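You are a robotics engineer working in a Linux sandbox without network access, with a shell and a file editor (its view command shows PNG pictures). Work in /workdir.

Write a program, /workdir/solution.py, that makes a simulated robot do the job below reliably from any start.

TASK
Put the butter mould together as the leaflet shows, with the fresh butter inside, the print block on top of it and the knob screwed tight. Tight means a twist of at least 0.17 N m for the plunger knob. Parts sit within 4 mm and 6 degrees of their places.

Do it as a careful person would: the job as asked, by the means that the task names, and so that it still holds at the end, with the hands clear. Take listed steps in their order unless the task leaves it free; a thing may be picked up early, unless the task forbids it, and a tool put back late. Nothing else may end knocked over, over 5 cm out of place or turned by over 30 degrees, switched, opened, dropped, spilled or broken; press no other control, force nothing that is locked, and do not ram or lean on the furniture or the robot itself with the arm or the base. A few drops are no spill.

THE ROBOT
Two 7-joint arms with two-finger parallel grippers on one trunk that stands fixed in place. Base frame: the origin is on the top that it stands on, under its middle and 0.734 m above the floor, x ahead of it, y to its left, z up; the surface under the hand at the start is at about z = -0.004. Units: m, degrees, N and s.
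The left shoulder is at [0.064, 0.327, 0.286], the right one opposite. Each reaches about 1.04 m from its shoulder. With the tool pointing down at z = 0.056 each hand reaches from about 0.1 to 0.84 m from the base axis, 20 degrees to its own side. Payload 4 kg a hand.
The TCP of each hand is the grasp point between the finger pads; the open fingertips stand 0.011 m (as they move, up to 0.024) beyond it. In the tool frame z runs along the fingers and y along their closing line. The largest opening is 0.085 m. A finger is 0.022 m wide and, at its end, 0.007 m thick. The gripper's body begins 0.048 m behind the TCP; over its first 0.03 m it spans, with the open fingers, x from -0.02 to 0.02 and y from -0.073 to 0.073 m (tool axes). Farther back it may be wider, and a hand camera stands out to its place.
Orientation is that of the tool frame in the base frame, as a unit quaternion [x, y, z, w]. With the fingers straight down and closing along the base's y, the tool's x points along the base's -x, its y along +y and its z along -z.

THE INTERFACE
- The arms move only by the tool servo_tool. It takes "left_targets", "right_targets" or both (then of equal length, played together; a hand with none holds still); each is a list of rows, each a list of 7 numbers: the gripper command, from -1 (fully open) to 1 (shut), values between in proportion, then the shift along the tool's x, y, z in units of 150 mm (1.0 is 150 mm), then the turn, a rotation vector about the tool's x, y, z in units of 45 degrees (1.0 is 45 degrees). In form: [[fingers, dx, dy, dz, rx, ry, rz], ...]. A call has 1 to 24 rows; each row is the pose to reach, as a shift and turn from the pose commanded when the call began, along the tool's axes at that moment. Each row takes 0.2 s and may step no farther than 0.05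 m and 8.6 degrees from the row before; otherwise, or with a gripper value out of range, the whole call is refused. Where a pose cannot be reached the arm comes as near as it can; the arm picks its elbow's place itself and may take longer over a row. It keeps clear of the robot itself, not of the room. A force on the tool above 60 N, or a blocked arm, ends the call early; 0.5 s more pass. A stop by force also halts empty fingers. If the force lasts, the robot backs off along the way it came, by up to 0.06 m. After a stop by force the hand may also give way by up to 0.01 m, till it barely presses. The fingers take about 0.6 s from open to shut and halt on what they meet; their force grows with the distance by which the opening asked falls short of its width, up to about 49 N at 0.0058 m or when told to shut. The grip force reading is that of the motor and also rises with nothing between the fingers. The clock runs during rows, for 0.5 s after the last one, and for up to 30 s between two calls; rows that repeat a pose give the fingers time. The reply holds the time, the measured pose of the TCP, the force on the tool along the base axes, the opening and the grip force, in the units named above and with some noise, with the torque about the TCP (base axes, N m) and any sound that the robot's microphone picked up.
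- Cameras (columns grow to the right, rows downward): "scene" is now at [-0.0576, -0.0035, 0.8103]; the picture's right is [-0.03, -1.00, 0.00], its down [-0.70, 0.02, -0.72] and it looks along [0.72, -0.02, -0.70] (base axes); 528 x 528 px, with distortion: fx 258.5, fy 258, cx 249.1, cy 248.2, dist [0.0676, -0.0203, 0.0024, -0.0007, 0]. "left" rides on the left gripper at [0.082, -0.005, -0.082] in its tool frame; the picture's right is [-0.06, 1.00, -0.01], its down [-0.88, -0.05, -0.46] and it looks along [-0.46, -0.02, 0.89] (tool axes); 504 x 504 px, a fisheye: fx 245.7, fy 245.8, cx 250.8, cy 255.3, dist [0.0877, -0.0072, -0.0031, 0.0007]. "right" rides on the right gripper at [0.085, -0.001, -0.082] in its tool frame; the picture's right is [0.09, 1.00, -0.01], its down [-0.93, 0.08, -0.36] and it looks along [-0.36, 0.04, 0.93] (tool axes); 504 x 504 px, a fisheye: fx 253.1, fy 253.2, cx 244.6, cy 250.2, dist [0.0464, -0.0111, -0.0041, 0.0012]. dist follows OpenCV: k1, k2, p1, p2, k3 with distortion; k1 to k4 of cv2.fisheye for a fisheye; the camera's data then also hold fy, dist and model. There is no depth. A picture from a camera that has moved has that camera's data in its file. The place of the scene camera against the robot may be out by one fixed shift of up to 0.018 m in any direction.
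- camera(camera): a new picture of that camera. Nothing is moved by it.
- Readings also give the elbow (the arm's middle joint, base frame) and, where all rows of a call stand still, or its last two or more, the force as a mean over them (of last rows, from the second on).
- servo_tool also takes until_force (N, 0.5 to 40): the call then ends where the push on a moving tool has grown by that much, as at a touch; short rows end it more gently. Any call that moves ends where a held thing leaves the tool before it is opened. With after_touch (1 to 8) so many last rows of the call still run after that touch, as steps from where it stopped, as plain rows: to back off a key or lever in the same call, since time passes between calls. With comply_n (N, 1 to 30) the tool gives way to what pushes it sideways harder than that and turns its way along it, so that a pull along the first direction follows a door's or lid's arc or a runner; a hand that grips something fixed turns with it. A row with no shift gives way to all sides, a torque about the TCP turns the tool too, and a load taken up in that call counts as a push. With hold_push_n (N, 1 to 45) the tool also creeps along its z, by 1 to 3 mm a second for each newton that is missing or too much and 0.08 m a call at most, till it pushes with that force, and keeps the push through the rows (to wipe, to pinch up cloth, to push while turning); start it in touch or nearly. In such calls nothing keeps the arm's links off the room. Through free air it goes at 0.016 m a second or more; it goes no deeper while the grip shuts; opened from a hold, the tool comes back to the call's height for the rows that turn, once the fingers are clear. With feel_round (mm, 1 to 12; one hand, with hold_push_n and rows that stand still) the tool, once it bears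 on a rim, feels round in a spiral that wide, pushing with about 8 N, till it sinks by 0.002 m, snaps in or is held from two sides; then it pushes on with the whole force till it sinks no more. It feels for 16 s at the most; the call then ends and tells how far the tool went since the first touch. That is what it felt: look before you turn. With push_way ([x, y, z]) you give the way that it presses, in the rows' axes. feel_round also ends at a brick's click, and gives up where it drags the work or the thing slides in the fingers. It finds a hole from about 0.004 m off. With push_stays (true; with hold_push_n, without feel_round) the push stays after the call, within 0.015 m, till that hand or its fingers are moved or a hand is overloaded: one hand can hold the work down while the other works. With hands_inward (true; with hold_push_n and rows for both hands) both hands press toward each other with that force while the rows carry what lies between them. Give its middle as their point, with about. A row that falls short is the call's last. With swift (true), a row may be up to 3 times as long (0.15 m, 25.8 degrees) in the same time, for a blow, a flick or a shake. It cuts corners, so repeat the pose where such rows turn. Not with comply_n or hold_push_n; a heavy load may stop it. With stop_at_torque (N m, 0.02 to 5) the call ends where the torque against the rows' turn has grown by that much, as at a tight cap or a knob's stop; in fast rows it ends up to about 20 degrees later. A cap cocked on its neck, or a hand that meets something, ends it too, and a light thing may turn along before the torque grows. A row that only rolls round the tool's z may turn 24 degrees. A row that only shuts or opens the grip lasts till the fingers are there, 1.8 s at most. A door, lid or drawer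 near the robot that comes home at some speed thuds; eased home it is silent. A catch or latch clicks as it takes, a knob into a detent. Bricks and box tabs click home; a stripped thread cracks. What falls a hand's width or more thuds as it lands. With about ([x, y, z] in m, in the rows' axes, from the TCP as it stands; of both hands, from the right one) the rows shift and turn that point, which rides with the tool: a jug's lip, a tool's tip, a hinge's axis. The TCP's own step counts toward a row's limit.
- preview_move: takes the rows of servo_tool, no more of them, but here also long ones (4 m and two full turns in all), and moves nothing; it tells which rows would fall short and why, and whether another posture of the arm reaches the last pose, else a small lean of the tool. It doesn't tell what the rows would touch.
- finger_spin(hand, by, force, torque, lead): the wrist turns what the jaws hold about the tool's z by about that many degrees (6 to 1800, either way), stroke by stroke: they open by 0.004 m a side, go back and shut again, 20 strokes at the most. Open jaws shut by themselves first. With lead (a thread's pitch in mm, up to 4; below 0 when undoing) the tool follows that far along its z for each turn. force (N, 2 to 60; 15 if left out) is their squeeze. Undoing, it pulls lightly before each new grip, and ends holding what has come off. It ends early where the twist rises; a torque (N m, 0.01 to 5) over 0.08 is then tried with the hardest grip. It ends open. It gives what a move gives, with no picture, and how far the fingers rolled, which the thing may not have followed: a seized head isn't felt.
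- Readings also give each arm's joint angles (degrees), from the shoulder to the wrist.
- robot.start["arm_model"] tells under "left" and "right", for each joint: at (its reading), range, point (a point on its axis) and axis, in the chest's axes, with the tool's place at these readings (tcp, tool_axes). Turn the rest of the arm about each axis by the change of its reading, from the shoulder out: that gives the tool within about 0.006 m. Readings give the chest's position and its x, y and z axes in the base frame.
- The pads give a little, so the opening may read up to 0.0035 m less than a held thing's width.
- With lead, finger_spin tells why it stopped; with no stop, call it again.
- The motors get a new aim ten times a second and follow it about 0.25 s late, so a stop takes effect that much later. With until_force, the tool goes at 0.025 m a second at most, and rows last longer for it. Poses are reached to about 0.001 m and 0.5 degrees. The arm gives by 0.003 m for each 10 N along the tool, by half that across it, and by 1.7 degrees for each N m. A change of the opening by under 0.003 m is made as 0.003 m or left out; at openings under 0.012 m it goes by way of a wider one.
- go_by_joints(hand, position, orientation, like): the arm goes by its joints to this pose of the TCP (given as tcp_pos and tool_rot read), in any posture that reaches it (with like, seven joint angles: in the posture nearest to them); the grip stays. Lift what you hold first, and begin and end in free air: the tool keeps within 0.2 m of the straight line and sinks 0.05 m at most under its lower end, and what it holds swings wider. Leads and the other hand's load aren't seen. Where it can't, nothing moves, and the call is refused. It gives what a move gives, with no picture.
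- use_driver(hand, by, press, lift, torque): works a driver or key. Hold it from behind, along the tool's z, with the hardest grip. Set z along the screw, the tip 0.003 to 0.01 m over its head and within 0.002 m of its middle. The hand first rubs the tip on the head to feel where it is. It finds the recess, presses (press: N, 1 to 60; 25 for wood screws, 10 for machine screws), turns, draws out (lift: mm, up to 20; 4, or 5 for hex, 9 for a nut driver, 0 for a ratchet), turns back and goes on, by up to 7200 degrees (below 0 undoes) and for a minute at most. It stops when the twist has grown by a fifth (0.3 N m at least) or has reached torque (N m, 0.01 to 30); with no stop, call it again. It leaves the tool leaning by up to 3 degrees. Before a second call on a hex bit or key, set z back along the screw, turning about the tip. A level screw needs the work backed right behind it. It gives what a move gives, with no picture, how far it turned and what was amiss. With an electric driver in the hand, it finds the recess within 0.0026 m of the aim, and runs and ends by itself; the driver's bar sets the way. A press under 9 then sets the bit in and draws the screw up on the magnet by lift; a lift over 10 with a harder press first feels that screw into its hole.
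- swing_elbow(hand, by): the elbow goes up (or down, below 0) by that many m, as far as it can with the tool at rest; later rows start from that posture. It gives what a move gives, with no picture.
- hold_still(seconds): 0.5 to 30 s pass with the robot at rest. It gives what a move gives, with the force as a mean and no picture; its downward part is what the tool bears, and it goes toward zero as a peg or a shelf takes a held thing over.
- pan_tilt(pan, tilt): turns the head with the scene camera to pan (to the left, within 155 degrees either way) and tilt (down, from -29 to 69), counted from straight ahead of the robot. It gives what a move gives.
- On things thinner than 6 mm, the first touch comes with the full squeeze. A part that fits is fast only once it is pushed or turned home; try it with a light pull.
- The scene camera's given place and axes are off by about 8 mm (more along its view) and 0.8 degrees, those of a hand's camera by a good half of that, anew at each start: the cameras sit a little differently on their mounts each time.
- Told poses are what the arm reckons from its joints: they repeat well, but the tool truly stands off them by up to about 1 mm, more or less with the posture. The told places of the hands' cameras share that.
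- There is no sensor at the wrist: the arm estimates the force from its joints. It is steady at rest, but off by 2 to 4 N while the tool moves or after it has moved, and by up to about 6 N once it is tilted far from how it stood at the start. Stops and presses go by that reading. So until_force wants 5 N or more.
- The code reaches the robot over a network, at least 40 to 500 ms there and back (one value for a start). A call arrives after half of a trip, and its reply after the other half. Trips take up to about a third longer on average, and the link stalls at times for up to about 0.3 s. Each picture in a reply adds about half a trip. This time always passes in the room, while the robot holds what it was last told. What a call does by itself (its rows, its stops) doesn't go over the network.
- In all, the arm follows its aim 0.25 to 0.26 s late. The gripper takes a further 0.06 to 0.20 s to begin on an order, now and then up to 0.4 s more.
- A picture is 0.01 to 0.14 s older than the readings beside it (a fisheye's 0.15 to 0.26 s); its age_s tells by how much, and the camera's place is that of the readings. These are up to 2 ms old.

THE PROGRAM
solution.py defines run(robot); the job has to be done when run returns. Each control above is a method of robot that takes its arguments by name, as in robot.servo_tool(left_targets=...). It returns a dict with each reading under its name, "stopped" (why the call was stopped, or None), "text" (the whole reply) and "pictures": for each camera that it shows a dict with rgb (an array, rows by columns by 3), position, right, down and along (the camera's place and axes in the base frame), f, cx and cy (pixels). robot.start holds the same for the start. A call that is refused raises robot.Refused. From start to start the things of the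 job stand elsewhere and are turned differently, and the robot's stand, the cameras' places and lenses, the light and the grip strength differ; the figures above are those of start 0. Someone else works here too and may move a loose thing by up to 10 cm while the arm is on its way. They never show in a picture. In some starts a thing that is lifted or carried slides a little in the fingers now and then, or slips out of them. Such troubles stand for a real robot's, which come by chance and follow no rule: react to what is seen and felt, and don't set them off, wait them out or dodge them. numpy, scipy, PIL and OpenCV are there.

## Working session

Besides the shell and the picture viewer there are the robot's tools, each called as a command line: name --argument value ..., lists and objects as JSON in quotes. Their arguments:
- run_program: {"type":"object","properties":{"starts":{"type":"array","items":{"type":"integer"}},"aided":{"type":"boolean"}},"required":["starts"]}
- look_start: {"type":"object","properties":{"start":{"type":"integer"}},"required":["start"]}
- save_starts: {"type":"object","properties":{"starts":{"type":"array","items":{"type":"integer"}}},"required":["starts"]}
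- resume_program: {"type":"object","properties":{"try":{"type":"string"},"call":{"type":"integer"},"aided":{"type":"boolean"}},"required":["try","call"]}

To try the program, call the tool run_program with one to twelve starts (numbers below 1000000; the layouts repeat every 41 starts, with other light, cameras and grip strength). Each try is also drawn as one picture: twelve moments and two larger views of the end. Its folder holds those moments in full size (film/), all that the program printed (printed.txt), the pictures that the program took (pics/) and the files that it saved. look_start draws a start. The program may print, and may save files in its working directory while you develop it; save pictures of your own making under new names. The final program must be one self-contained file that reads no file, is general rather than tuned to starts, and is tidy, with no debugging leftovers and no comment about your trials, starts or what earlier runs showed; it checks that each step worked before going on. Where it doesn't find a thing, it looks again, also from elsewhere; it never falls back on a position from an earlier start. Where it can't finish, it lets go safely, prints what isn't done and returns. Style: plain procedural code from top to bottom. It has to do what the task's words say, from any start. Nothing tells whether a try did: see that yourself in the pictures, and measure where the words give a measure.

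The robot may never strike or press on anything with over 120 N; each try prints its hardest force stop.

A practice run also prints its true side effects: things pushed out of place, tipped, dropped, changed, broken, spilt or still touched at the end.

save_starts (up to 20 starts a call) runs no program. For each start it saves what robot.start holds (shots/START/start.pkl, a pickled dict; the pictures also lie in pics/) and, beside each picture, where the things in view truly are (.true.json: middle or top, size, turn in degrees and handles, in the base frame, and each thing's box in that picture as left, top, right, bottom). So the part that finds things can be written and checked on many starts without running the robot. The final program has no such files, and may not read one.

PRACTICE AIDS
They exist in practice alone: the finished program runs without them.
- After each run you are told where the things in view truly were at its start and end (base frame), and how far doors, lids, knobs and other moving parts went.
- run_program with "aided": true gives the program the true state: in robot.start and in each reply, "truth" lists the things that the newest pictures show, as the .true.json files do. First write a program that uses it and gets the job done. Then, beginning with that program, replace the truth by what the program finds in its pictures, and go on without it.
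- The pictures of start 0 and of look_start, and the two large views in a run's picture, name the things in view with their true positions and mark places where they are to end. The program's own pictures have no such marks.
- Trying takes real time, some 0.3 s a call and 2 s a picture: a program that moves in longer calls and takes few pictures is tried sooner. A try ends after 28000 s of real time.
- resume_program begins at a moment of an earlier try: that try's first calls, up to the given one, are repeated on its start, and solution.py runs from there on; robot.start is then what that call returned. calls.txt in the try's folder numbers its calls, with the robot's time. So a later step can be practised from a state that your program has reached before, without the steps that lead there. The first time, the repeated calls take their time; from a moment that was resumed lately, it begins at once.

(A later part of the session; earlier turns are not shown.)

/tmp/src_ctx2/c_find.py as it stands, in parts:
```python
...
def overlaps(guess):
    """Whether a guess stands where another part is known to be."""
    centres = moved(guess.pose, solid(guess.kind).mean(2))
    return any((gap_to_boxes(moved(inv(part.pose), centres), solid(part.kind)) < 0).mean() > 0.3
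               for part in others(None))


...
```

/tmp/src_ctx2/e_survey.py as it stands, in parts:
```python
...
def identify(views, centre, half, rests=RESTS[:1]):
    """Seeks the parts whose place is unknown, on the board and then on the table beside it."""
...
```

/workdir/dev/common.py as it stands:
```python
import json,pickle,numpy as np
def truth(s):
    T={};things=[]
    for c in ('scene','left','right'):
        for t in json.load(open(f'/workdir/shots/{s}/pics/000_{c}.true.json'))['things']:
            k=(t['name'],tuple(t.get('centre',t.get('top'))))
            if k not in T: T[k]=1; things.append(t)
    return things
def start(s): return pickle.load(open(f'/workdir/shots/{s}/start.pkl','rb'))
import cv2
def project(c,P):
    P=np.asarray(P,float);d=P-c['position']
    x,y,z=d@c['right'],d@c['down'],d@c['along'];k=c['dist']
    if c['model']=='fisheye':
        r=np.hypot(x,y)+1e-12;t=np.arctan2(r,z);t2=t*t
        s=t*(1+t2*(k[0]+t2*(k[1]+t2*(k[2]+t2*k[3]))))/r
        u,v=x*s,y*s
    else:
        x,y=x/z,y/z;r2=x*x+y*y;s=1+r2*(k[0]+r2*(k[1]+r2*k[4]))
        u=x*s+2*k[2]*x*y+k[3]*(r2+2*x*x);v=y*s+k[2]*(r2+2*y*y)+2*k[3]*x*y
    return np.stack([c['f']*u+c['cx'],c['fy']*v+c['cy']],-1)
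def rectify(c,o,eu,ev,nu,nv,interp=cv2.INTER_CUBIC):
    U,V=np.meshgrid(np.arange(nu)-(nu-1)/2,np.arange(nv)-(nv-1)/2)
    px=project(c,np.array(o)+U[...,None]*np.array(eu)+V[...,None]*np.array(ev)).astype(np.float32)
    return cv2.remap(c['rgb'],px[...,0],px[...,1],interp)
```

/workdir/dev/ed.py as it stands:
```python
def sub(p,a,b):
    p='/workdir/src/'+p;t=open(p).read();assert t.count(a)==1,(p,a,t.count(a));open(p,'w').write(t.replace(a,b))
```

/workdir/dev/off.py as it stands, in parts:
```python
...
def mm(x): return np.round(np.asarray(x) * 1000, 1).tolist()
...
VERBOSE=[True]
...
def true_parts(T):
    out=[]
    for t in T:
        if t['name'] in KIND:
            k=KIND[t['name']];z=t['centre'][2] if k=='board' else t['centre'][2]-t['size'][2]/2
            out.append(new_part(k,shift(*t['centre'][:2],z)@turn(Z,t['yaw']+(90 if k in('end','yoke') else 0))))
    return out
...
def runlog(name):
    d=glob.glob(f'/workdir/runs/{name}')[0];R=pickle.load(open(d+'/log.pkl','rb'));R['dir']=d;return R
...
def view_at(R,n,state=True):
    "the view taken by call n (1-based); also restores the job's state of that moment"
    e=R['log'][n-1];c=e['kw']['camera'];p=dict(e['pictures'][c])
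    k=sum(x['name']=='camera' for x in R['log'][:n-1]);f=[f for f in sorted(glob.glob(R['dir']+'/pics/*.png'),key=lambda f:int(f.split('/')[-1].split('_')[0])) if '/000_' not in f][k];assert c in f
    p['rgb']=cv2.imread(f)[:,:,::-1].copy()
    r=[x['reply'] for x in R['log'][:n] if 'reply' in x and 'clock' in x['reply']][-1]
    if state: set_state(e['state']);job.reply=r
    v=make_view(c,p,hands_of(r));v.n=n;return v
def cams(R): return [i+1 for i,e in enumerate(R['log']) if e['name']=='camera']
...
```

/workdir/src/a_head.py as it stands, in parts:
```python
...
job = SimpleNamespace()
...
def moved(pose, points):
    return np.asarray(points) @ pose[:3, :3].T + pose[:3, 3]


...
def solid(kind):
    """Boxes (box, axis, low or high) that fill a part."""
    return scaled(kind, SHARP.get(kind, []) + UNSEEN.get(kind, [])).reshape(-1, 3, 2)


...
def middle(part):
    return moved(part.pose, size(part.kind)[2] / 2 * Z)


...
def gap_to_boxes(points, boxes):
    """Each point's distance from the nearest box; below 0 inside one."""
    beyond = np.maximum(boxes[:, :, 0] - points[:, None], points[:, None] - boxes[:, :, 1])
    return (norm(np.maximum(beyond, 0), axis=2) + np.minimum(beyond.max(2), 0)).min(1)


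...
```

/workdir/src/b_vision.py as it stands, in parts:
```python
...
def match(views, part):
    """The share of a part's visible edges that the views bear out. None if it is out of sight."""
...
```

```bash
cd /workdir && cat src/f_job.py
```

```text
# ---------------------------------------------------------------- the mould

# The leaflet's steps: the kind of part, and its x, y, z (mm) and yaw on the base.
SEATS = [("side", 0, -33, 18, 0), ("side", 0, 33, 18, 180), ("end", -55, 0, 30, 90), ("end", 55, 0, 30, 90),
         ("yoke", -75, 0, 61, 90), ("yoke", 75, 0, 61, 90), ("butter", 0, 0, 30, 0),
         ("print block", 0, 0, 70, 0), ("knob", 0, 0, 98, 0)]
# In mm: how far above its seat a part begins to go in, and how far above it the fingers may let go.
WAY_IN = {"side": 12, "end": 54, "yoke": 23, "butter": 54, "print block": 14, "knob": 12}
LET_GO = {"side": 4, "end": 10, "yoke": 6, "butter": 35, "print block": 6, "knob": 10.5}
THREAD_LENGTH, THREAD_PITCH = 8.5, 1.25
TIGHT = 0.35


def seated(*kinds):
    return [part for part in job.loose if part.seat and (not kinds or part.kind in kinds)]


def open_seats():
    return [seat for seat in SEATS if seat not in [part.seat for part in job.loose]]


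def seat_pose(seat):
    """Where a part belongs; the ends and yokes follow the sides, which have some play, and the knob its stud."""
    kind, x, y, z, yaw = seat
    if kind == "knob" and seated("print block"):
        return seated("print block")[0].pose @ shift(z=size("print block")[2])
    frame, skew = job.base.pose, 0
    if kind in ("end", "yoke") and len(seated("side")) == 2:
        far, near = (moved(inv(frame) @ side.pose, size("side")[2] * Z)
                     for side in sorted(seated("side"), key=lambda side: side.seat))
        frame, skew = frame @ shift(*(far + near)[:2] / 2), heading(near - far) - 90
    return frame @ shift(*scaled(kind, (x, y, z))) @ turn(Z, yaw + skew)


def nearest_turn(part, seat):
    """Of the poses in which a part fits its seat, the one turned least from its own."""
    place = seat_pose(seat)
    yaw = heading((inv(place) @ part.pose)[:, 0])
    return place @ turn(Z, {"side": 0, "knob": yaw}.get(part.kind, 180 * round(yaw / 180)))


def sits(part, seat):
    """Whether a part is in its seat; the knob may still stand up on the thread."""
    place = new_part(part.kind, nearest_turn(part, seat))
    off = middle(part) - middle(place)
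    dbg("sits", seat, mm(off), delta(place.pose, part.pose))  #DBG
    height, angle = (0.012, 8) if part.kind == "knob" else (0.002, 4.5)
    return norm(off[:2]) < 0.0033 and -0.006 < off[2] < height and angle_between(place.pose, part.pose) < angle


def track_mould(views):
    """Measures the base anew, also if it was moved, and with it a held part and those that guide it in."""
    before, belief = job.base.pose, spread((3, 3, 0.05), (0.01, 0.01, 2))
    if not track(views, job.base, belief, 0.6):
        steps = np.arange(-0.12, 0.121, 0.005)
        grid = [before @ shift(x, y) for x, y in product(steps, steps)]
        guesses = [best_pose(views, job.base, [pose @ turn(Z, yaw) for pose in grid]) for yaw in range(-45, 46, 3)]
        if not track(views, job.base, belief, 0.4, guesses):
            raise RuntimeError("the mould is not where it was")
    for part in seated():
        part.pose = job.base.pose @ inv(before) @ part.pose
    guides = seated("side", "print block")
    parts, beliefs = [job.base, *guides], [belief] + [spread((0.5, 0.5, 0.01), (0.05, 0.05, 0.3))] * len(guides)
    if job.held:
        parts, beliefs = parts + [job.held.part], beliefs + [spread(1, (0.1, 1, 0.3), tool(job.held.hand))]
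    was = parts[-1].pose  #DBG
    fit(views, parts, beliefs, (2, 2, 2))
    dbg("guides", [delta(nearest_turn(p, p.seat), p.pose) for p in guides], "last", delta(was, parts[-1].pose))  #DBG


# ---------------------------------------------------------------- choosing a grip

# In mm: the blocks of a part that the jaws may take, and how far the fingertips go over them.
CORES = {
    "side": [[-90, 90, -5.5, 5.5, 0, 66]],
    "end": [[-31, 31, -4.5, 4.5, 0, 54]],
    "yoke": [[-52.8, 52.8, -7, 7, 15, 30]],
    "butter": [[-48, 48, -25.5, 25.5, 0, 40]],
    "print block": [[-49.4, 49.4, -26.5, 26.5, 0, 28]],
    "knob": [[-17, 17, -17, 17, 17, 37], [-11, 11, -11, 11, -5, 17]],
}
GRIP_DEPTH = {"side": 24, "end": 22, "yoke": 10.5, "butter": 15, "print block": 12.5, "knob": 23}


def grip_frames(kind):
    """Turns of a part's frame that put y along a line to close the jaws on, and z toward the hand."""
    lines = [turn(Z, yaw) for yaw in range(0, 180, 15)] if kind == "knob" else [np.eye(4), turn(Z, 90), turn(X, 90)]
    return [line @ turn(Y, face) @ turn(Z, flip) for line in lines for face in (0, 90, 180, 270) for flip in (0, 180)]


def grips(kind):
    """The ways to hold a part, each with the tool's pose in the part's frame.

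    For more reach the hand may come at a yoke askew; the jaws then tip it into line.
    """
    for core, frame in product(scaled(kind, CORES[kind]).reshape(-1, 3, 2), grip_frames(kind)):
        length, width, height = norm(frame[:3, :3].T * np.ptp(core, axis=1), axis=1)
        if width > 0.07:
            continue
        can_place = frame[2, 2] > 0.9 and abs(width - size(kind)[1]) < 0.001
        offsets = (0,) if kind == "knob" else (0, 0.1, -0.1, 0.2, -0.2, 0.3, -0.3)
        leans = [(tilt, 0) for tilt in range(-48, 49, 12)] + [(0, 8), (0, -8), (0, 15), (0, -15)] * (kind == "yoke")
        for offset, share, (tilt, askew) in product(offsets, (1, 0.7), leans):
            depth = share * min(scaled(kind, GRIP_DEPTH[kind]), height - 0.002)
            corner = 0.008 * np.cos(np.radians(tilt)) + 0.011 * abs(np.sin(np.radians(tilt)))
            pads = shift(*core.mean(1)) @ frame @ shift(offset * length, 0, height / 2 - depth + corner)
            pose, approach = (pads @ turn(Y, 180 + tilt) @ turn(X, roll) @ shift(z=0.008 - finger_reach(width))
                              for roll in (0, askew))
            cost = abs(offset) * (25 if kind == "butter" else 10) + 6 * (1 - share) + abs(tilt) / 20 + abs(askew) / 6
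            yield SimpleNamespace(pose=pose, approach=approach, width=width, can_place=can_place, cost=cost)


def reach_cost(hand, pose):
    """How awkward it is for a hand to come down to a pose from the carrying height; infinite if it can't."""
    angles = posture(hand, pose, backed(pose, 0.04), above(hand, pose)) if lean(-pose[:3, 2]) < 55 else None
    if angles is None:
        return np.inf
    across = max(0, -pose[1, 3] * np.sign(SHOULDER[hand][1]))
    return lean(-pose[:3, 2]) / 20 + abs(angles[2]) / 30 + (angles[6] / 200) ** 2 + 4 * across


def ways_to_take(parts, choice, toward):
    """The ways to pick up one of the parts with one of the grips, easiest first."""
    ways = []
    for grip, part, hand in product(choice, parts, HANDS):
        cost = grip.cost + reach_cost(hand, part.pose @ grip.approach) + 2 * norm(middle(part) - toward)
        if cost < np.inf:
            ways += [SimpleNamespace(cost=cost + extra, part=part, hand=hand, grip=grip, gape=grip.width + play)
                     for extra, play in ((0, min(0.024, WIDE_OPEN - grip.width)), (0.8, 0.008))]
    for way in sorted(ways, key=lambda way: way.cost):
        part, shut = way.part, hand_boxes(way.grip.width + 0.002)
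        pose = part.pose @ way.grip.approach
        if (is_clear(part.pose @ way.grip.pose, shut, [part], 0) and is_clear(pose, shut, others(part), 0.001)
                and all(is_clear(backed(pose, up), hand_boxes(way.gape), others(part), 0.0015) for up in (0, 0.03))):
            yield way


def pose_at_seat(hand, part, grip_pose, width, seat):
    """The easiest pose of the tool with a part, held that way, in its seat. None if the hand doesn't fit there."""
    yaws = range(0, 360, {"side": 360, "knob": 30}.get(part.kind, 180))
    homes = sorted((seat_pose(seat) @ turn(Z, yaw) @ grip_pose for yaw in yaws), key=lambda home: reach_cost(hand, home))
    for home in homes:
        highest = shift(z=scaled(part.kind, LET_GO[part.kind])) @ home
        if reach_cost(hand, home) < np.inf and can_open(highest, width, part):
            return home
    return None


def can_open(pose, width, part):
    return all(is_clear(pose, hand_boxes(width + play), others(part), 0.0005) for play in (0, 0.008))


# ---------------------------------------------------------------- taking and placing

def close_on(hand, part, grip):
    """Shuts the jaws on a part: hard on wood, and on the butter with a few newtons only."""
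    set_fingers(hand, grip.width + 0.004)
    squeeze = 0.0022 if part.kind == "butter" else grip.width
    for _ in range(3):
        set_fingers(hand, grip.width - squeeze)
        force = job.reply[f"{hand}_finger_force"]
        dbg("grip", part.kind, mm(grip.width), mm(opening(hand)), force)  #DBG
        if force > 2.4:
            break
        set_fingers(hand, grip.width + 0.003)
        squeeze += (3.4 - force) / 2500
    if not (force > 2.4 and -0.0055 < opening(hand) - grip.width < 0.003):
        raise RuntimeError(f"the fingers missed the {part.kind}")
    off = inv(part.pose @ grip.approach) @ tool(hand)
    part.pose = tool(hand) @ inv(grip.pose @ twist([off[0, 3], 0, off[2, 3], 0, rotation_vector(off)[1], 0]))
    job.held = SimpleNamespace(hand=hand, part=part, width=grip.width)


def let_go(hand):
    """Opens the jaws a little, draws the hand clear of what they held, and opens them wide."""
    if job.held and job.held.hand == hand:
        job.held = None
    set_fingers(hand, min(opening(hand) + 0.009, WIDE_OPEN))
    if job.held:
        move(hand, job.aimed[hand] @ shift(z=-0.07), 0.01)
    elif tool(hand)[2, 3] < CARRY_HEIGHT - 0.01:
        move(hand, backed(job.aimed[hand], 0.04), 0.01)
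    set_fingers(hand, WIDE_OPEN)


def track_held(views):
    """Measures how the held part lies between the pads, where it may have slid and turned."""
    hand, part = job.held.hand, job.held.part
    pads = tool(hand) @ shift(z=finger_reach(job.held.width) - 0.008)
    for step, least in ((1, 0.6), (2, 0.4)):
        slides = step * np.arange(-0.012, 0.0121, 0.002)
        turns = [turn(Y, pitch) @ inv(pads) @ part.pose for pitch in step * np.arange(-20, 21, 2.5)]
        guesses = [pads @ shift(x, 0, z) @ turned for x, z, turned in product(slides, slides, turns)]
        if track(views, part, spread((2, 1, 2), (0.1, 3, 0.2), pads), least, guesses):
            return
    raise RuntimeError(f"the {part.kind} is not in the fingers as it was")


def pick(way):
    hand, part, grip = way.hand, way.part, way.grip
    dbg("pick", part.kind, hand, "cost %.2f" % way.cost, mm(middle(part)), delta(np.eye(4), grip.approach), way.gape)  #DBG
    job.doubted = [part]
    travel(hand, above(hand, part.pose @ grip.approach), part.pose @ grip.approach)
    for height in (0.04, 0.03):
        if not track(look(hand), part, RESTING, 0.5):
            raise RuntimeError(f"the {part.kind} is not where it was")
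        job.asked[hand] = WIDE_OPEN if height > 0.03 else way.gape
        move(hand, backed(part.pose @ grip.approach, height))
    if not move(hand, part.pose @ grip.approach, 0.004, until_force=8):
        raise RuntimeError(f"the fingers met something on their way to the {part.kind}")
    close_on(hand, part, grip)
    move(hand, shift(z=0.02) @ job.aimed[hand], 0.007)
    rise(hand)


def aim(seat):
    """Looks at the held part and the mould with both hands; gives the tool's pose with that part in its seat."""
    views = look(*HANDS)
    track_held(views)
    track_mould(views)
    return nearest_turn(job.held.part, seat) @ inv(job.held.part.pose) @ tool(job.held.hand)


def lower_in(seat, nudge):
    """Lowers the held part into its seat as far as the fingers fit. False if it meets something before that."""
    hand, part, width = job.held.hand, job.held.part, job.held.width
    home = shift(*job.base.pose[:3, :2] @ nudge / 1000) @ aim(seat)
    way_in, highest = scaled(part.kind, (WAY_IN[part.kind], LET_GO[part.kind]))
    stop = scaled("knob", THREAD_LENGTH - 1.5) if part.kind == "knob" else -0.0005
    while not can_open(shift(z=stop) @ home, width, part):
        stop += 0.0005
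        if stop > highest:
            raise RuntimeError(f"the {part.kind} has slid so that the fingers are in the way")
    move(hand, shift(z=way_in + 0.003) @ home, 0.004)
    move(hand, shift(z=stop) @ home, 0.002, until_force=8)
    short = part.pose[2, 3] - seat_pose(seat)[2, 3]
    dbg("lowered", part.kind, "stop", mm(stop), "short", mm(short), delta(nearest_turn(part, seat), part.pose))  #DBG
    if short < min(stop + 0.003, highest + 0.0007):
        return True
    move(hand, shift(z=way_in + 0.008) @ home, 0.008)
    return False


def catch_thread():
    """Rubs the knob round on the stud under a light push, so that it sinks onto the thread."""
    hand, knob = job.held.hand, job.held.part
    on_thread = seat_pose(SEATS[-1])[2, 3] + scaled("knob", THREAD_LENGTH)
    centre = at_height(job.aimed[hand], on_thread - 0.0015 + (tool(hand) - knob.pose)[2, 3])
    for radius in (0.0015, 0.003):
        follow(hand, [shift(*radius * turn(Z, yaw)[:3, 0]) @ centre for yaw in range(0, 400, 20)] + [centre])
        dbg("rubbed", mm(knob.pose[2, 3] - on_thread))  #DBG
        if knob.pose[2, 3] < on_thread + 0.0003:
            break


def place(seat):
    hand, part = job.held.hand, job.held.part
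    home = pose_at_seat(hand, part, inv(part.pose) @ tool(hand), job.held.width, seat)
    if home is None:
        raise RuntimeError(f"the {part.kind} can't be put in as it is held")
    travel(hand, above(hand, home, max(CARRY_HEIGHT, tool(hand)[2, 3])), home)
    watch(OTHER[hand], seat_pose(seat)[:3, 3], [home])
    move(hand, shift(z=scaled(part.kind, WAY_IN[part.kind] + 8)) @ aim(seat), 0.02)
    nudges = (0, 0), (0, 0), (0.7, 0), (-0.7, 0), (0, 0.8), (0, -0.8), (1.4, 0), (-1.4, 0)
    if not any(lower_in(seat, nudge) for nudge in nudges):
        raise RuntimeError(f"the {part.kind} doesn't go in")
    if part.kind == "knob":
        catch_thread()
    let_go(hand)
    part.pose = shift(z=scaled("knob", THREAD_LENGTH) * (part.kind == "knob")) @ nearest_turn(part, seat)
    views = look(*HANDS)
    track_mould(views)
    if not (track(views, part, spread(1, 1), 0.5) and sits(part, seat)):
        raise RuntimeError(f"the {part.kind} doesn't seem to sit in its place")
    part.seat, job.doubted = seat, []
    rise(hand)


def free_spots(hand, part, grip_pose):
    """Poses of the tool that set a held part down on the board, on the face away from the hand; easiest first."""
    rest = inv(min(grip_frames(part.kind), key=lambda frame: frame[:, 2] @ grip_pose[:, 2]))
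    half = np.abs(rest[:3, :3]) @ size(part.kind) / 2
    on_spot = shift(z=half[2]) @ rest @ shift(z=-size(part.kind)[2] / 2) @ grip_pose
    spots = []
    for x, y, yaw in product(np.arange(-0.33, 0.34, 0.03), np.arange(-0.12, 0.13, 0.02), range(0, 360, 90)):
        spot = job.board.pose @ shift(x, y) @ turn(Z, yaw)
        cost = reach_cost(hand, spot @ on_spot) + 5 * abs(norm(spot[:2, 3] - SHOULDER[hand][:2]) - 0.5)
        if cost < np.inf and (np.abs((x, y)) + np.abs(moved(turn(Z, yaw), half))[:2] < size("board")[:2] / 2).all():
            spots.append((cost, spot))
    for margin, (_, spot) in product((0.035, 0.02, 0.008), sorted(spots, key=lambda entry: entry[0])):
        room = np.array([[(-side, side) for side in half[:2] + margin] + [(0.002, 2 * half[2])]])
        if is_clear(spot, room, others(part), 0):
            yield spot @ on_spot


def set_down():
    hand, part = job.held.hand, job.held.part
    spots = free_spots(hand, part, inv(part.pose) @ tool(hand))
    spot = next((spot for spot in spots if can_open(spot, job.held.width, part)), None)
    if spot is None:
        raise RuntimeError(f"there is no room to put the {part.kind} down")
    job.doubted = [part]
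    park(OTHER[hand])
    rise(hand)
    travel(hand, above(hand, spot), spot)
    move(hand, shift(z=0.03) @ spot, 0.02)
    move(hand, spot, 0.002, until_force=7)
    let_go(hand)
    rise(hand)


# ---------------------------------------------------------------- turning a fallen part over

def meeting_pose(grip_poses):
    """Where to hold a part in the air so that both hands reach their grips on it. None if there is no such pose."""
    left, right = (-grip_poses[hand][:3, 2] for hand in ("left", "right"))
    across, up = (left - right) / norm(left - right), (left + right) / norm(left + right)
    level = np.eye(4)
    level[:3, :3] = np.cross(across, up), across, up
    level = level @ shift(*-sum(grip_poses.values())[:3, 3] / 2)
    for pitch, yaw, x in product((0, -30, 30), (0, 25, -25), (0.56, 0.48)):
        pose = shift(x, 0, 0.25) @ turn(Z, yaw) @ turn(Y, pitch) @ level
        if all(posture(hand, pose @ grip, pose @ grip @ shift(z=-0.08)) is not None
               and is_clear(pose @ grip, hand_boxes(WIDE_OPEN), [job.leaflet, *seated()], 0.04)
               for hand, grip in grip_poses.items()):
            return pose
    return None


def plan_handover(giver, part, held_at, width, seat):
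    """The other hand's grip to take a part over and seat it, and the part's pose meanwhile. None if there is none."""
    taker, alone = OTHER[giver], [new_part(part.kind, np.eye(4))]
    choice = [grip for grip in grips(part.kind) if grip.can_place and angle_between(grip.pose, grip.approach) < 1
              and -0.75 < grip.pose[:, 2] @ held_at[:, 2] < 0.2]
    for grip in sorted(choice, key=lambda grip: grip.cost):
        if all(gap_between(held_at @ shift(z=-away), hand_boxes(width + play), grip.pose @ shift(z=-short),
                           hand_boxes(grip.width + gape)) > 0.004
               for play, away, gape, short in ((0, 0, 0.014, 0), (0.009, 0, 0, 0), (0, 0, 0.014, 0.025),
                                               (0.009, 0.025, 0, 0))):
            pose = meeting_pose({giver: held_at, taker: grip.pose})
            if (pose is not None and is_clear(grip.pose, hand_boxes(grip.width + 0.002), alone, 0)
                    and pose_at_seat(taker, part, grip.pose, grip.width, seat) is not None):
                return grip, pose
    return None


def hand_over(seat):
    """Passes the held part to the other hand, which takes it by its top."""
    giver, taker, part = job.held.hand, OTHER[job.held.hand], job.held.part
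    held_at = inv(part.pose) @ tool(giver)
    plan = plan_handover(giver, part, held_at, job.held.width, seat)
    if plan is None:
        raise RuntimeError(f"the {part.kind} can't be passed on as it is held")
    grip, pose = plan
    dbg("handover", part.kind, "cost %.2f" % grip.cost, delta(np.eye(4), grip.pose))  #DBG
    travel(giver, pose @ held_at, pose @ held_at @ shift(z=-0.08))
    travel(taker, pose @ grip.pose @ shift(z=-0.08), pose @ grip.pose)
    track_held(look(*HANDS))
    job.asked[taker] = grip.width + 0.014
    move(taker, part.pose @ grip.pose @ shift(z=-0.035), 0.01)
    track_held(look(*HANDS))
    if not move(taker, part.pose @ grip.pose, 0.004, until_force=8):
        raise RuntimeError(f"the fingers met something on their way to the {part.kind}")
    close_on(taker, part, grip)
    let_go(giver)
    park(giver)


# ---------------------------------------------------------------- the leaflet's steps

def make_room(part):
    """Moves a part that is hemmed in to a free spot, or else its nearest neighbour."""
    near = [other for other in job.loose if not other.seat and norm(middle(other) - middle(part)) < 0.15]
    for other in sorted(near, key=lambda other: norm(middle(other) - middle(part))):
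        for way in ways_to_take([other], grips(other.kind), middle(other)):
            park(OTHER[way.hand])
            pick(way)
            set_down()
            return
    raise RuntimeError(f"no hand can take the {part.kind}")


def fill(seat):
    """Puts a part into a seat: directly, or by way of the other hand if it has fallen over."""
    kind, point = seat[0], seat_pose(seat)[:3, 3]
    parts = [part for part in job.loose if part.kind == kind and not part.seat]
    parts = [part for part in parts if lean(part.pose[:3, 2]) > 20] or parts
    for way in ways_to_take(parts, [grip for grip in grips(kind) if grip.can_place], point):
        home = pose_at_seat(way.hand, way.part, way.grip.pose, way.grip.width, seat)
        if home is not None:
            watch(OTHER[way.hand], point, [way.part.pose @ way.grip.approach, home])
            pick(way)
            place(seat)
            return
    for way in islice(ways_to_take(parts, grips(kind), point), 100):
        if plan_handover(way.hand, way.part, way.grip.pose, way.grip.width, seat):
            park(OTHER[way.hand])
            pick(way)
            hand_over(seat)
            place(seat)
            return
    make_room(parts[0])


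def hold_base(hand):
    """Presses the base down with shut fingers near a corner, the hand leaning out of the other one's way."""
    choice = []
    for x, y, swing, roll in product((-98, 98), (-50, 50), (0, 20, -20, 40, -40), (90, -90)):
        spot = job.base.pose @ shift(*scaled("base", (x, y, 30))) @ turn(Z, heading((x, y)) + swing)
        pose = spot @ shift(z=0.008) @ turn(Y, 225) @ turn(Z, roll) @ shift(z=-finger_reach(0))
        start = shift(z=0.04) @ pose @ shift(z=-0.09)
        if (posture(hand, start, pose) is not None and is_clear(pose, hand_boxes(0), seated(), 0.004)
                and all(is_clear(stop, hand_boxes(0), [job.leaflet], 0.03) for stop in (start, pose))):
            choice.append((abs(swing) / 100 - spot[1, 0] * np.sign(SHOULDER[hand][1]), start, pose))
    if not choice:
        return
    _, start, pose = min(choice, key=lambda entry: entry[0])
    set_fingers(hand, 0)
    travel(hand, within_reach(hand, at_height(start, CARRY_HEIGHT)))
    travel(hand, start, pose)
    move(hand, pose @ shift(z=-0.02), 0.02)
    move(hand, pose, 0.004, until_force=8)
    follow(hand, [job.aimed[hand]] * 10, hold_push_n=15, push_way=(-pose[2, :3]).tolist(), push_stays=True)


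def release_base(hand):
    move(hand, shift(z=0.005) @ tool(hand) @ shift(z=-0.09), 0.015)
    set_fingers(hand, WIDE_OPEN)


def tighten():
    """Screws the knob down in half turns, centred on the mould anew for each, until it takes the twist."""
    knob, stud = seated("knob")[0], moved(job.base.pose, scaled("knob", SEATS[-1][1:4]))
    hand = min(HANDS, key=lambda hand: norm(tool(hand)[:3, 3] - stud))
    width, pitch = size("knob")[1], scaled("knob", THREAD_PITCH)
    centred = shift(*stud + (scaled("knob", 17) + finger_reach(width)) * Z)
    starts = [centred @ turn(Z, yaw) @ turn(Y, 180) for yaw in range(0, 360, 10)]
    start = min((pose for pose in starts if reach_cost(hand, pose) < np.inf),
                key=lambda pose: abs(posture(hand, pose)[6] * JOINT_SIGNS[hand][6] + 85))
    job.doubted = [knob]
    travel(hand, above(hand, start), start)
    hold_base(OTHER[hand])
    height = knob.pose[2, 3] - stud[2]
    for _ in range(22):
        job.asked[hand] = width + 0.014
        move(hand, shift(z=max(height, 0)) @ start, 0.008)
        if not call("finger_spin", hand=hand, by=170, lead=float(1000 * pitch), torque=TIGHT):
            break
        height -= pitch * 170 / 360
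    took_twist = "torque asked for" in str(job.reply["stopped"])
    let_go(hand)
    release_base(OTHER[hand])
    watch(OTHER[hand], stud, [start])
    knob.pose = nearest_turn(knob, SEATS[-1])
    views = look(*HANDS)
    track_mould(views)
    down = track(views, knob, spread(1.5, 0.5), 0.5) and knob.pose[2, 3] - stud[2] < 0.002
    if not (took_twist and down):
        raise RuntimeError("the knob is not tight yet")
    job.tight, job.doubted = True, []


# ---------------------------------------------------------------- the job

def stand_clear():
    """Puts down what is still held and lifts both hands clear of the work."""
    for hand in HANDS:
        if not (job.held and job.held.hand == hand):
            if job.asked[hand] < WIDE_OPEN:
                let_go(hand)
            rise(hand)
    if job.held:
        set_down()


def settle_doubts():
    """Looks for the parts whose place is in doubt, and notes whether they sit in a seat."""
    while job.doubted or missing():
        part = (job.doubted or missing()).pop()
        part.seat = None
        seek(part)
        part.seat = next((seat for seat in open_seats() if seat[0] == part.kind and sits(part, seat)), None)


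def run(robot):
    job.robot, job.reply, job.asked = robot, robot.start, dict.fromkeys(HANDS, WIDE_OPEN)
    job.aimed = {hand: tool(hand) for hand in HANDS}
    job.held, job.doubted, job.tight = None, [], False
    job.scale, job.mount = 0.97, dict.fromkeys((*HANDS, "scene"), np.eye(4))
    job.board, job.leaflet, job.base = new_part("board"), new_part("leaflet"), new_part("base")
    job.loose = [new_part(seat[0]) for seat in SEATS]
    job.parts = [job.board, job.leaflet, job.base, *job.loose]
    survey()
    for _ in range(len(SEATS) + 6):
        try:
            stand_clear()
            settle_doubts()
            if not open_seats():
                tighten()
                break
            fill(open_seats()[0])
        except RuntimeError as trouble:
            dbg("TROUBLE", trouble)  #DBG
            print(trouble)
    stand_clear()
    for hand in HANDS:
        park(hand)
    print("done" if job.tight else f"not done: {open_seats()}")
```

```bash
cd /workdir && cat dev/off.py dev/build.py dev/ed.py dev/tr.py; ls dev; ls runs | tail -20
```

```text
"offline harness: exec the src files and load survey logs"
import sys,glob,time; sys.path.insert(0,'/workdir/dev')
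from common import truth,start,pickle
for f in sorted(glob.glob('/workdir/src/*.py')): exec(compile(open(f).read(),f,'exec'))
def mm(x): return np.round(np.asarray(x) * 1000, 1).tolist()
def delta(a, b):
    d = inv(a) @ b
    return "d%s r%s" % (mm(d[:3, 3]), np.round(np.degrees(rotation_vector(d)), 1).tolist())
VERBOSE=[True]
def dbg(*a):
    if VERBOSE[0]: print("    " + " ".join(("%.4g" % x if isinstance(x, float) else str(x)) for x in a).replace("np.float64", "").replace("np.float32", ""))
np.set_printoptions(precision=2,suppress=True,linewidth=170)
KIND={'mould base':'base','long mould side':'side','short mould end':'end','yoke':'yoke','print block':'print block','block of fresh butter':'butter','plunger knob':'knob','black work board':'board'}
def tpose(r,h):
    M=shift(*r[h+'_tcp_pos']);M[:3,:3]=Rotation.from_quat(r[h+'_tool_rot']).as_matrix();return M
def hands_of(r): return [(tpose(r,h),r[h+'_gripper_width']) for h in HANDS]
def true_parts(T):
    out=[]
    for t in T:
        if t['name'] in KIND:
            k=KIND[t['name']];z=t['centre'][2] if k=='board' else t['centre'][2]-t['size'][2]/2
            out.append(new_part(k,shift(*t['centre'][:2],z)@turn(Z,t['yaw']+(90 if k in('end','yoke') else 0))))
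    return out
def reset(): job.scale=0.97;job.mount={n:np.eye(4) for n in(*HANDS,'scene')};job.parts=[]
def load(s):
    L=pickle.load(open(glob.glob(f'/workdir/runs/00[56]_start{s}/log.pkl')[0],'rb'));reset()
    return [make_view(r['cam'],r['pictures'][r['cam']],hands_of(r['read'])) for r in L[:16]]
def overlay(views,parts,z=1.6,nc=2,out='/workdir/view/m.png',crop=None):
    ims=[]
    for v in views:
        im=cv2.resize(v.image.astype(np.uint8),None,fx=z,fy=z,interpolation=cv2.INTER_CUBIC)
        for p in parts:
            for a in project(v,visible_edges(v,p))[:,:2]: cv2.line(im,*[tuple(np.round(((q+.5)*z-.5)*8).astype(int)) for q in a],(255,0,255),1,cv2.LINE_AA,3)
        c=crop or (0,504,0,504);ims.append(im[int(c[2]*z):int(c[3]*z),int(c[0]*z):int(c[1]*z)])
    while len(ims)%nc: ims.append(ims[0]*0)
    M=np.vstack([np.hstack(ims[i:i+nc]) for i in range(0,len(ims),nc)])[:,:,::-1]
    if out: cv2.imwrite(out,M)
    return M
SETS=(0,2,3,4,7,9,17,27,29,34,38)

def true_job(s):
    "job state from the saved truth of a start"
    reset();T=truth(s);job.scale=[t for t in T if t['name']=='mould base'][0]['size'][0]/.22;P=true_parts(T)
    job.base=[p for p in P if p.kind=='base'][0];job.board=new_part('board',job.base.pose@shift(0,-.06*job.scale));job.loose=[p for p in P if p.kind not in('board','base')]
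    lf=[t for t in T if 'leaflet' in t['name']]
    job.leaflet=new_part('leaflet',shift(*lf[0]['centre'][:2],lf[0]['foot_top_z'][0]+.004)@turn(Z,lf[0]['yaw']+LEAFTURN)@shift(0,-.097)@turn(X,-29) if lf else None)
    job.parts=[job.board,job.leaflet,job.base,*job.loose];job.held={}
LEAFTURN=0
def runlog(name):
    d=glob.glob(f'/workdir/runs/{name}')[0];R=pickle.load(open(d+'/log.pkl','rb'));R['dir']=d;return R
def set_state(st):
    import copy
    vars(job).update(copy.deepcopy(st))
def view_at(R,n,state=True):
    "the view taken by call n (1-based); also restores the job's state of that moment"
    e=R['log'][n-1];c=e['kw']['camera'];p=dict(e['pictures'][c])
    k=sum(x['name']=='camera' for x in R['log'][:n-1]);f=[f for f in sorted(glob.glob(R['dir']+'/pics/*.png'),key=lambda f:int(f.split('/')[-1].split('_')[0])) if '/000_' not in f][k];assert c in f
    p['rgb']=cv2.imread(f)[:,:,::-1].copy()
    r=[x['reply'] for x in R['log'][:n] if 'reply' in x and 'clock' in x['reply']][-1]
    if state: set_state(e['state']);job.reply=r
    v=make_view(c,p,hands_of(r));v.n=n;return v
def cams(R): return [i+1 for i,e in enumerate(R['log']) if e['name']=='camera']
def crop(v,parts,z=3,half=(110,110),at=None,draw=True):
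    c=project(v,middle(parts[0]) if at is None else at);c=np.clip(c,half,504-np.array(half)).astype(int)
    return overlay([v],parts if draw else [],z,1,None,(c[0]-half[0],c[0]+half[0],c[1]-half[1],c[1]+half[1]))
def sheet(ims,nc):
    h=min(i.shape[0] for i in ims);w=min(i.shape[1] for i in ims);ims=[i[:h,:w] for i in ims]
    while len(ims)%nc: ims.append(ims[0]*0)
    cv2.imwrite('/workdir/view/m.png',np.vstack([np.hstack(ims[i:i+nc]) for i in range(0,len(ims),nc)]))
"build.py [final]: concatenates src/*.py into solution.py (with the logging wrapper unless final)"
import sys,glob
text=''.join(open(f).read() for f in sorted(glob.glob('/workdir/src/*.py')))
if 'final' in sys.argv: text=''.join(l for l in text.splitlines(True) if '#DBG' not in l)
else: text+=open('/workdir/dev/wrap.py').read()
compile(text,'solution.py','exec');open('/workdir/solution.py','w').write(text);print(len(text.splitlines()),'lines')
def sub(p,a,b):
    p='/workdir/src/'+p;t=open(p).read();assert t.count(a)==1,(p,a,t.count(a));open(p,'w').write(t.replace(a,b))
"tr.py RUN [before after]: log around each TROUBLE"
import sys,glob
b,a=(int(sys.argv[2]),int(sys.argv[3])) if len(sys.argv)>2 else (8,6)
for d in sorted(glob.glob('/workdir/runs/'+sys.argv[1])):
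    L=[l for l in open(d+'/log.txt').read().split('\n') if ' camera [' not in l and 'guides' not in l and 'identify 0 []' not in l and not ('identify' in l and l.endswith('[]'))]
    print('=====',d);last=-1;n=0
    for i,l in enumerate(L):
        if 'TROUBLE' in l and (len(sys.argv)<5 or sys.argv[4] in l):
            n+=1
            if len(sys.argv)>5 and n>int(sys.argv[5]): break
            if i-b>last+1: print('  ...')
            for j in range(max(last+1,i-b),min(len(L),i+a+1)): print(L[j][:230]);last=j
build.py
cal.pkl
common.py
dims.py
e1.py
e2.py
e3.py
ed.py
explib.py
geo.py
kin0.py
lay.py
leaf.py
mont.py
off.py
show.py
support.py
t.py
t1.py
t2.py
t3.py
t4.py
t5.py
t6.py
t7.py
tab.py
tab.txt
tr.py
wrap.py
011_start2
011_start29
011_start4
011_start5
011_start9
012_start5
013_start5
014_start5
015_start1
015_start10
015_start11
015_start12
015_start13
015_start14
015_start29
015_start3
015_start4
015_start6
015_start7
015_start8
```

```bash
cd /workdir && cat dev/wrap.py; grep -h "identify" runs/015_start12/log.txt | head -8 | cut -c1-600; cat dev/support.py
```

```text
# ================= development wrapper =================
import pickle as _pickle, copy as _copy, time as _time, traceback as _tb
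_LOG, _TXT = [], []
def mm(x): return np.round(np.asarray(x) * 1000, 1).tolist()
def delta(a, b):
    d = inv(a) @ b
    return "d%s r%s" % (mm(d[:3, 3]), np.round(np.degrees(rotation_vector(d)), 1).tolist())
def dbg(*a): _TXT.append("    " + " ".join(("%.4g" % x if isinstance(x, float) else str(x)) for x in a).replace("np.float64", "").replace("np.float32", ""))
def _state(): return _copy.deepcopy({k: v for k, v in vars(job).items() if k not in ("robot", "reply", "views")})
class _Proxy:
    def __init__(s, r): s.r, s.start, s.Refused = r, {k: v for k, v in r.start.items() if k != "truth"}, r.Refused
    def __getattr__(s, name):
        def f(**kw):
            n = len(_LOG) + 1
            try: r = getattr(s.r, name)(**kw)
            except s.Refused as e:
                _LOG.append(dict(name=name, kw=kw, refused=str(e))); _TXT.append(f"{n} {name} REFUSED {e}"); raise
            e = dict(name=name, kw=kw, reply={k: v for k, v in r.items() if k != "pictures"}, state=_state() if name == "camera" else None)
            e["pictures"] = {c: {k: v for k, v in p.items() if k != "rgb"} for c, p in (r.get("pictures") or {}).items()}
            _LOG.append(e)
            h = kw.get("hand") or ("left" if "left_targets" in kw else "right" if "right_targets" in kw else None)
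            if h:
                known = ("clock", "left_", "right_", "chest", "head", "left joints allow", "right joints allow")
                extra = [l for l in r["text"].split("\n") if not l.startswith(known)]
                opts = {k: v for k, v in kw.items() if k not in ("hand", "position", "orientation", "like", h + "_targets")}
                _TXT.append(f"{n} t{r['clock']} {name[:5]} {h[0]} {opts or ''} p{mm(r[h + '_tcp_pos'])} F{r[h + '_wrist_force']} w{mm(r[h + '_gripper_width'])} g{r[h + '_finger_force']}" + (f" q{np.round(r[h + '_joint angles']).astype(int).tolist()}" if name != "servo_tool" else "") + (f" {extra}" if extra else ""))
            elif name != "hold_still": _TXT.append(f"{n} {name} {list(kw.values())}")
            return {k: v for k, v in r.items() if k != "truth"}
        return f
_run = run
def run(robot):
    t0 = _time.process_time()
    try: _run(_Proxy(robot))
    except Exception:
        _TXT.append(_tb.format_exc()); print(_tb.format_exc().strip().split("\n")[-1][:200])
    print("cpu %.0f calls %d" % (_time.process_time() - t0, len(_LOG)))
    open("log.txt", "w").write("\n".join(_TXT) + "\n")
    _pickle.dump(dict(log=_LOG, start={k: v for k, v in robot.start.items()}, end=_state()), open("log.pkl", "wb"))
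    identify 0 [('side', (0.85), [456.2, -302.2, 42.5]), ('side', (0.75), [456.2, -302.2, 42.6]), ('side', (0.82), [423.8, 221.1, 43.0]), ('side', (0.71), [423.8, 221.2, 42.9]), ('side', (0.38), [496.9, -47.7, 47.5]), ('side', (0.37), [496.9, -47.6, 47.3]), ('print block', (0.9), [680.1, -217.2, 24.5]), ('print block', (0.51), [630.3, 15.0, 27.8]), ('butter', (0.95), [630.4, 14.7, 30.8]), ('butter', (0.44), [640.8, -493.0, 34.2]), ('butter', (0.44), [674.4, -491.3, 33.7])]
    identify 0 [('yoke', (0.91), [496.7, 307.0, 24.3]), ('yoke', (0.82), [593.6, -288.4, 24.5]), ('knob', (0.95), [592.7, 142.3, 28.2])]
    identify 0.01164 []
    identify 0.01164 []
    identify 0 []
    identify 0 []
    identify 0.01164 [('end', (0.43), [303.2, 38.8, 19.4])]
    identify 0.01164 []
"support.py KIND RUNS: outline residual (mm, outward +) by normal direction, for resting views"
from off import *
kind=sys.argv[1];rows=[]
for d in sorted(glob.glob('/workdir/runs/'+sys.argv[2])):
    R=runlog(d.split('/')[-1]);L=open(d+'/log.txt').read().split('\n')
    I=[k for k,l in enumerate(L) if 'pick '+kind in l]
    if not I: continue
    ns=[int(l.split()[0]) for l in L[I[0]:I[0]+8] if ' camera ' in l]
    V=[view_at(R,n) for n in ns];p=[p for p in job.loose if p.kind==kind][0]
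    fit(V,[p],[RESTING],(3,2,2))
    if match(V[1:],p)<.4: continue
    for v in V:
        S=visible_edges(v,p);nrm,miss,con,col=find_edges(v,kind,S,3);eye=camera_pose(v)[:3,3]
        for s,n2,m,c in zip(S,nrm,miss,con):
            if c<.15: continue
            q=s[:2].mean(0);n=np.cross(s[1]-s[0],q-eye);n/=norm(n)
            if n@(s[2]-q)>0:n=-n
            k=(project(v,q+n*1e-4)-project(v,q))@n2/1e-4
            rows.append((*(p.pose[:3,:3].T@n),m/k*1000,norm(q-eye),*moved(inv(p.pose),q)*1000))
A=np.array(rows)
for name,sel in (('ends',np.abs(A[:,1])<.15),('flanks',np.abs(A[:,0])<.15),('other',(np.abs(A[:,0])>.15)&(np.abs(A[:,1])>.15))):
    for near in (0,1):
        B=A[sel&((A[:,4]<.19)==near)];el=np.degrees(np.arcsin(B[:,2]))
        print(name,'near' if near else 'far',[(a,int(m.sum()),round(float(np.median(B[m,3])),2)) for a in range(-60,70,10) for m in [(el>=a-5)&(el<a+5)] if m.sum()>5])
```

```bash
cd /workdir && cat > /tmp/e.py <<'EOF'
import sys; sys.path.insert(0,'/workdir/dev')
from ed import sub
sub('c_find.py','''    centres = moved(guess.pose, solid(guess.kind).mean(2))
    return any((gap_to_boxes(moved(inv(part.pose), centres), solid(part.kind)) < 0).mean() > 0.3
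''','''    low, high = solid(guess.kind)[0].T
    points = moved(guess.pose, low + (high - low) * list(product((0.15, 0.5, 0.85), repeat=3)))
    return any((gap_to_boxes(moved(inv(part.pose), points), solid(part.kind)) < 0).mean() > 0.2
''')
EOF
python3 /tmp/e.py
cat > dev/t8.py <<'EOF'
"t8.py RUNGLOB: identify on the survey views of logged runs, compared with truth"
from off import *
VERBOSE[0]=False
_c=candidates
for d in sorted(glob.glob('/workdir/runs/'+sys.argv[1])):
    R=runlog(d.split('/')[-1]);C=cams(R)
    V=[view_at(R,n,False) for n in C[3:11]];view_at(R,C[19])
    T=true_parts(R['start']['truth'])
    for p in job.loose: p.pose=None;p.seat=None
    job.held=None;ALL=[]
    def candidates(*a):
        r=_c(*a);ALL.extend(r);return r
    t=time.time();identify(V,job.board.pose,(0.5,0.27))
    def err(g): return min([norm(middle(g)-middle(q)) for q in T if q.kind==g.kind] or [9])
    print(d.split('/')[-1],'%.0fs'%(time.time()-t),[(p.kind[:3],None if p.pose is None else mm(err(p))) for p in job.loose if p.pose is None or err(p)>.003],
      'min true %.2f'%min(match(V,p) for p in job.loose if p.pose is not None),'false',sorted([(round(float(s),2),g.kind) for s,g in ALL if min(norm(middle(g)-middle(q)) for q in T)>.03 and s>.35])[::-1][:3])
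EOF
cd dev; (python3 t8.py '015_start1*' > /tmp/a.txt 2>&1 & python3 t8.py '015_start[2-9]*' > /tmp/b.txt 2>&1; wait); cat /tmp/a.txt /tmp/b.txt
```

```text
015_start1 6s [('sid', None)] min true 0.81 false []
015_start10 6s [('sid', None)] min true 0.71 false []
015_start11 5s [('sid', None), ('sid', None)] min true 0.81 false []
015_start12 6s [('sid', None), ('sid', None)] min true 0.86 false []
015_start13 5s [('sid', None), ('sid', None)] min true 0.75 false []
015_start14 5s [('sid', None), ('sid', None)] min true 0.83 false []
015_start29 6s [('sid', None), ('sid', None), ('yok', 3.3)] min true 0.50 false []
015_start3 5s [] min true 0.69 false []
015_start4 5s [('sid', None), ('kno', 4.8)] min true 0.36 false []
015_start6 5s [('sid', None)] min true 0.71 false []
015_start7 5s [('sid', None)] min true 0.69 false []
015_start8 5s [('sid', None)] min true 0.82 false []
```

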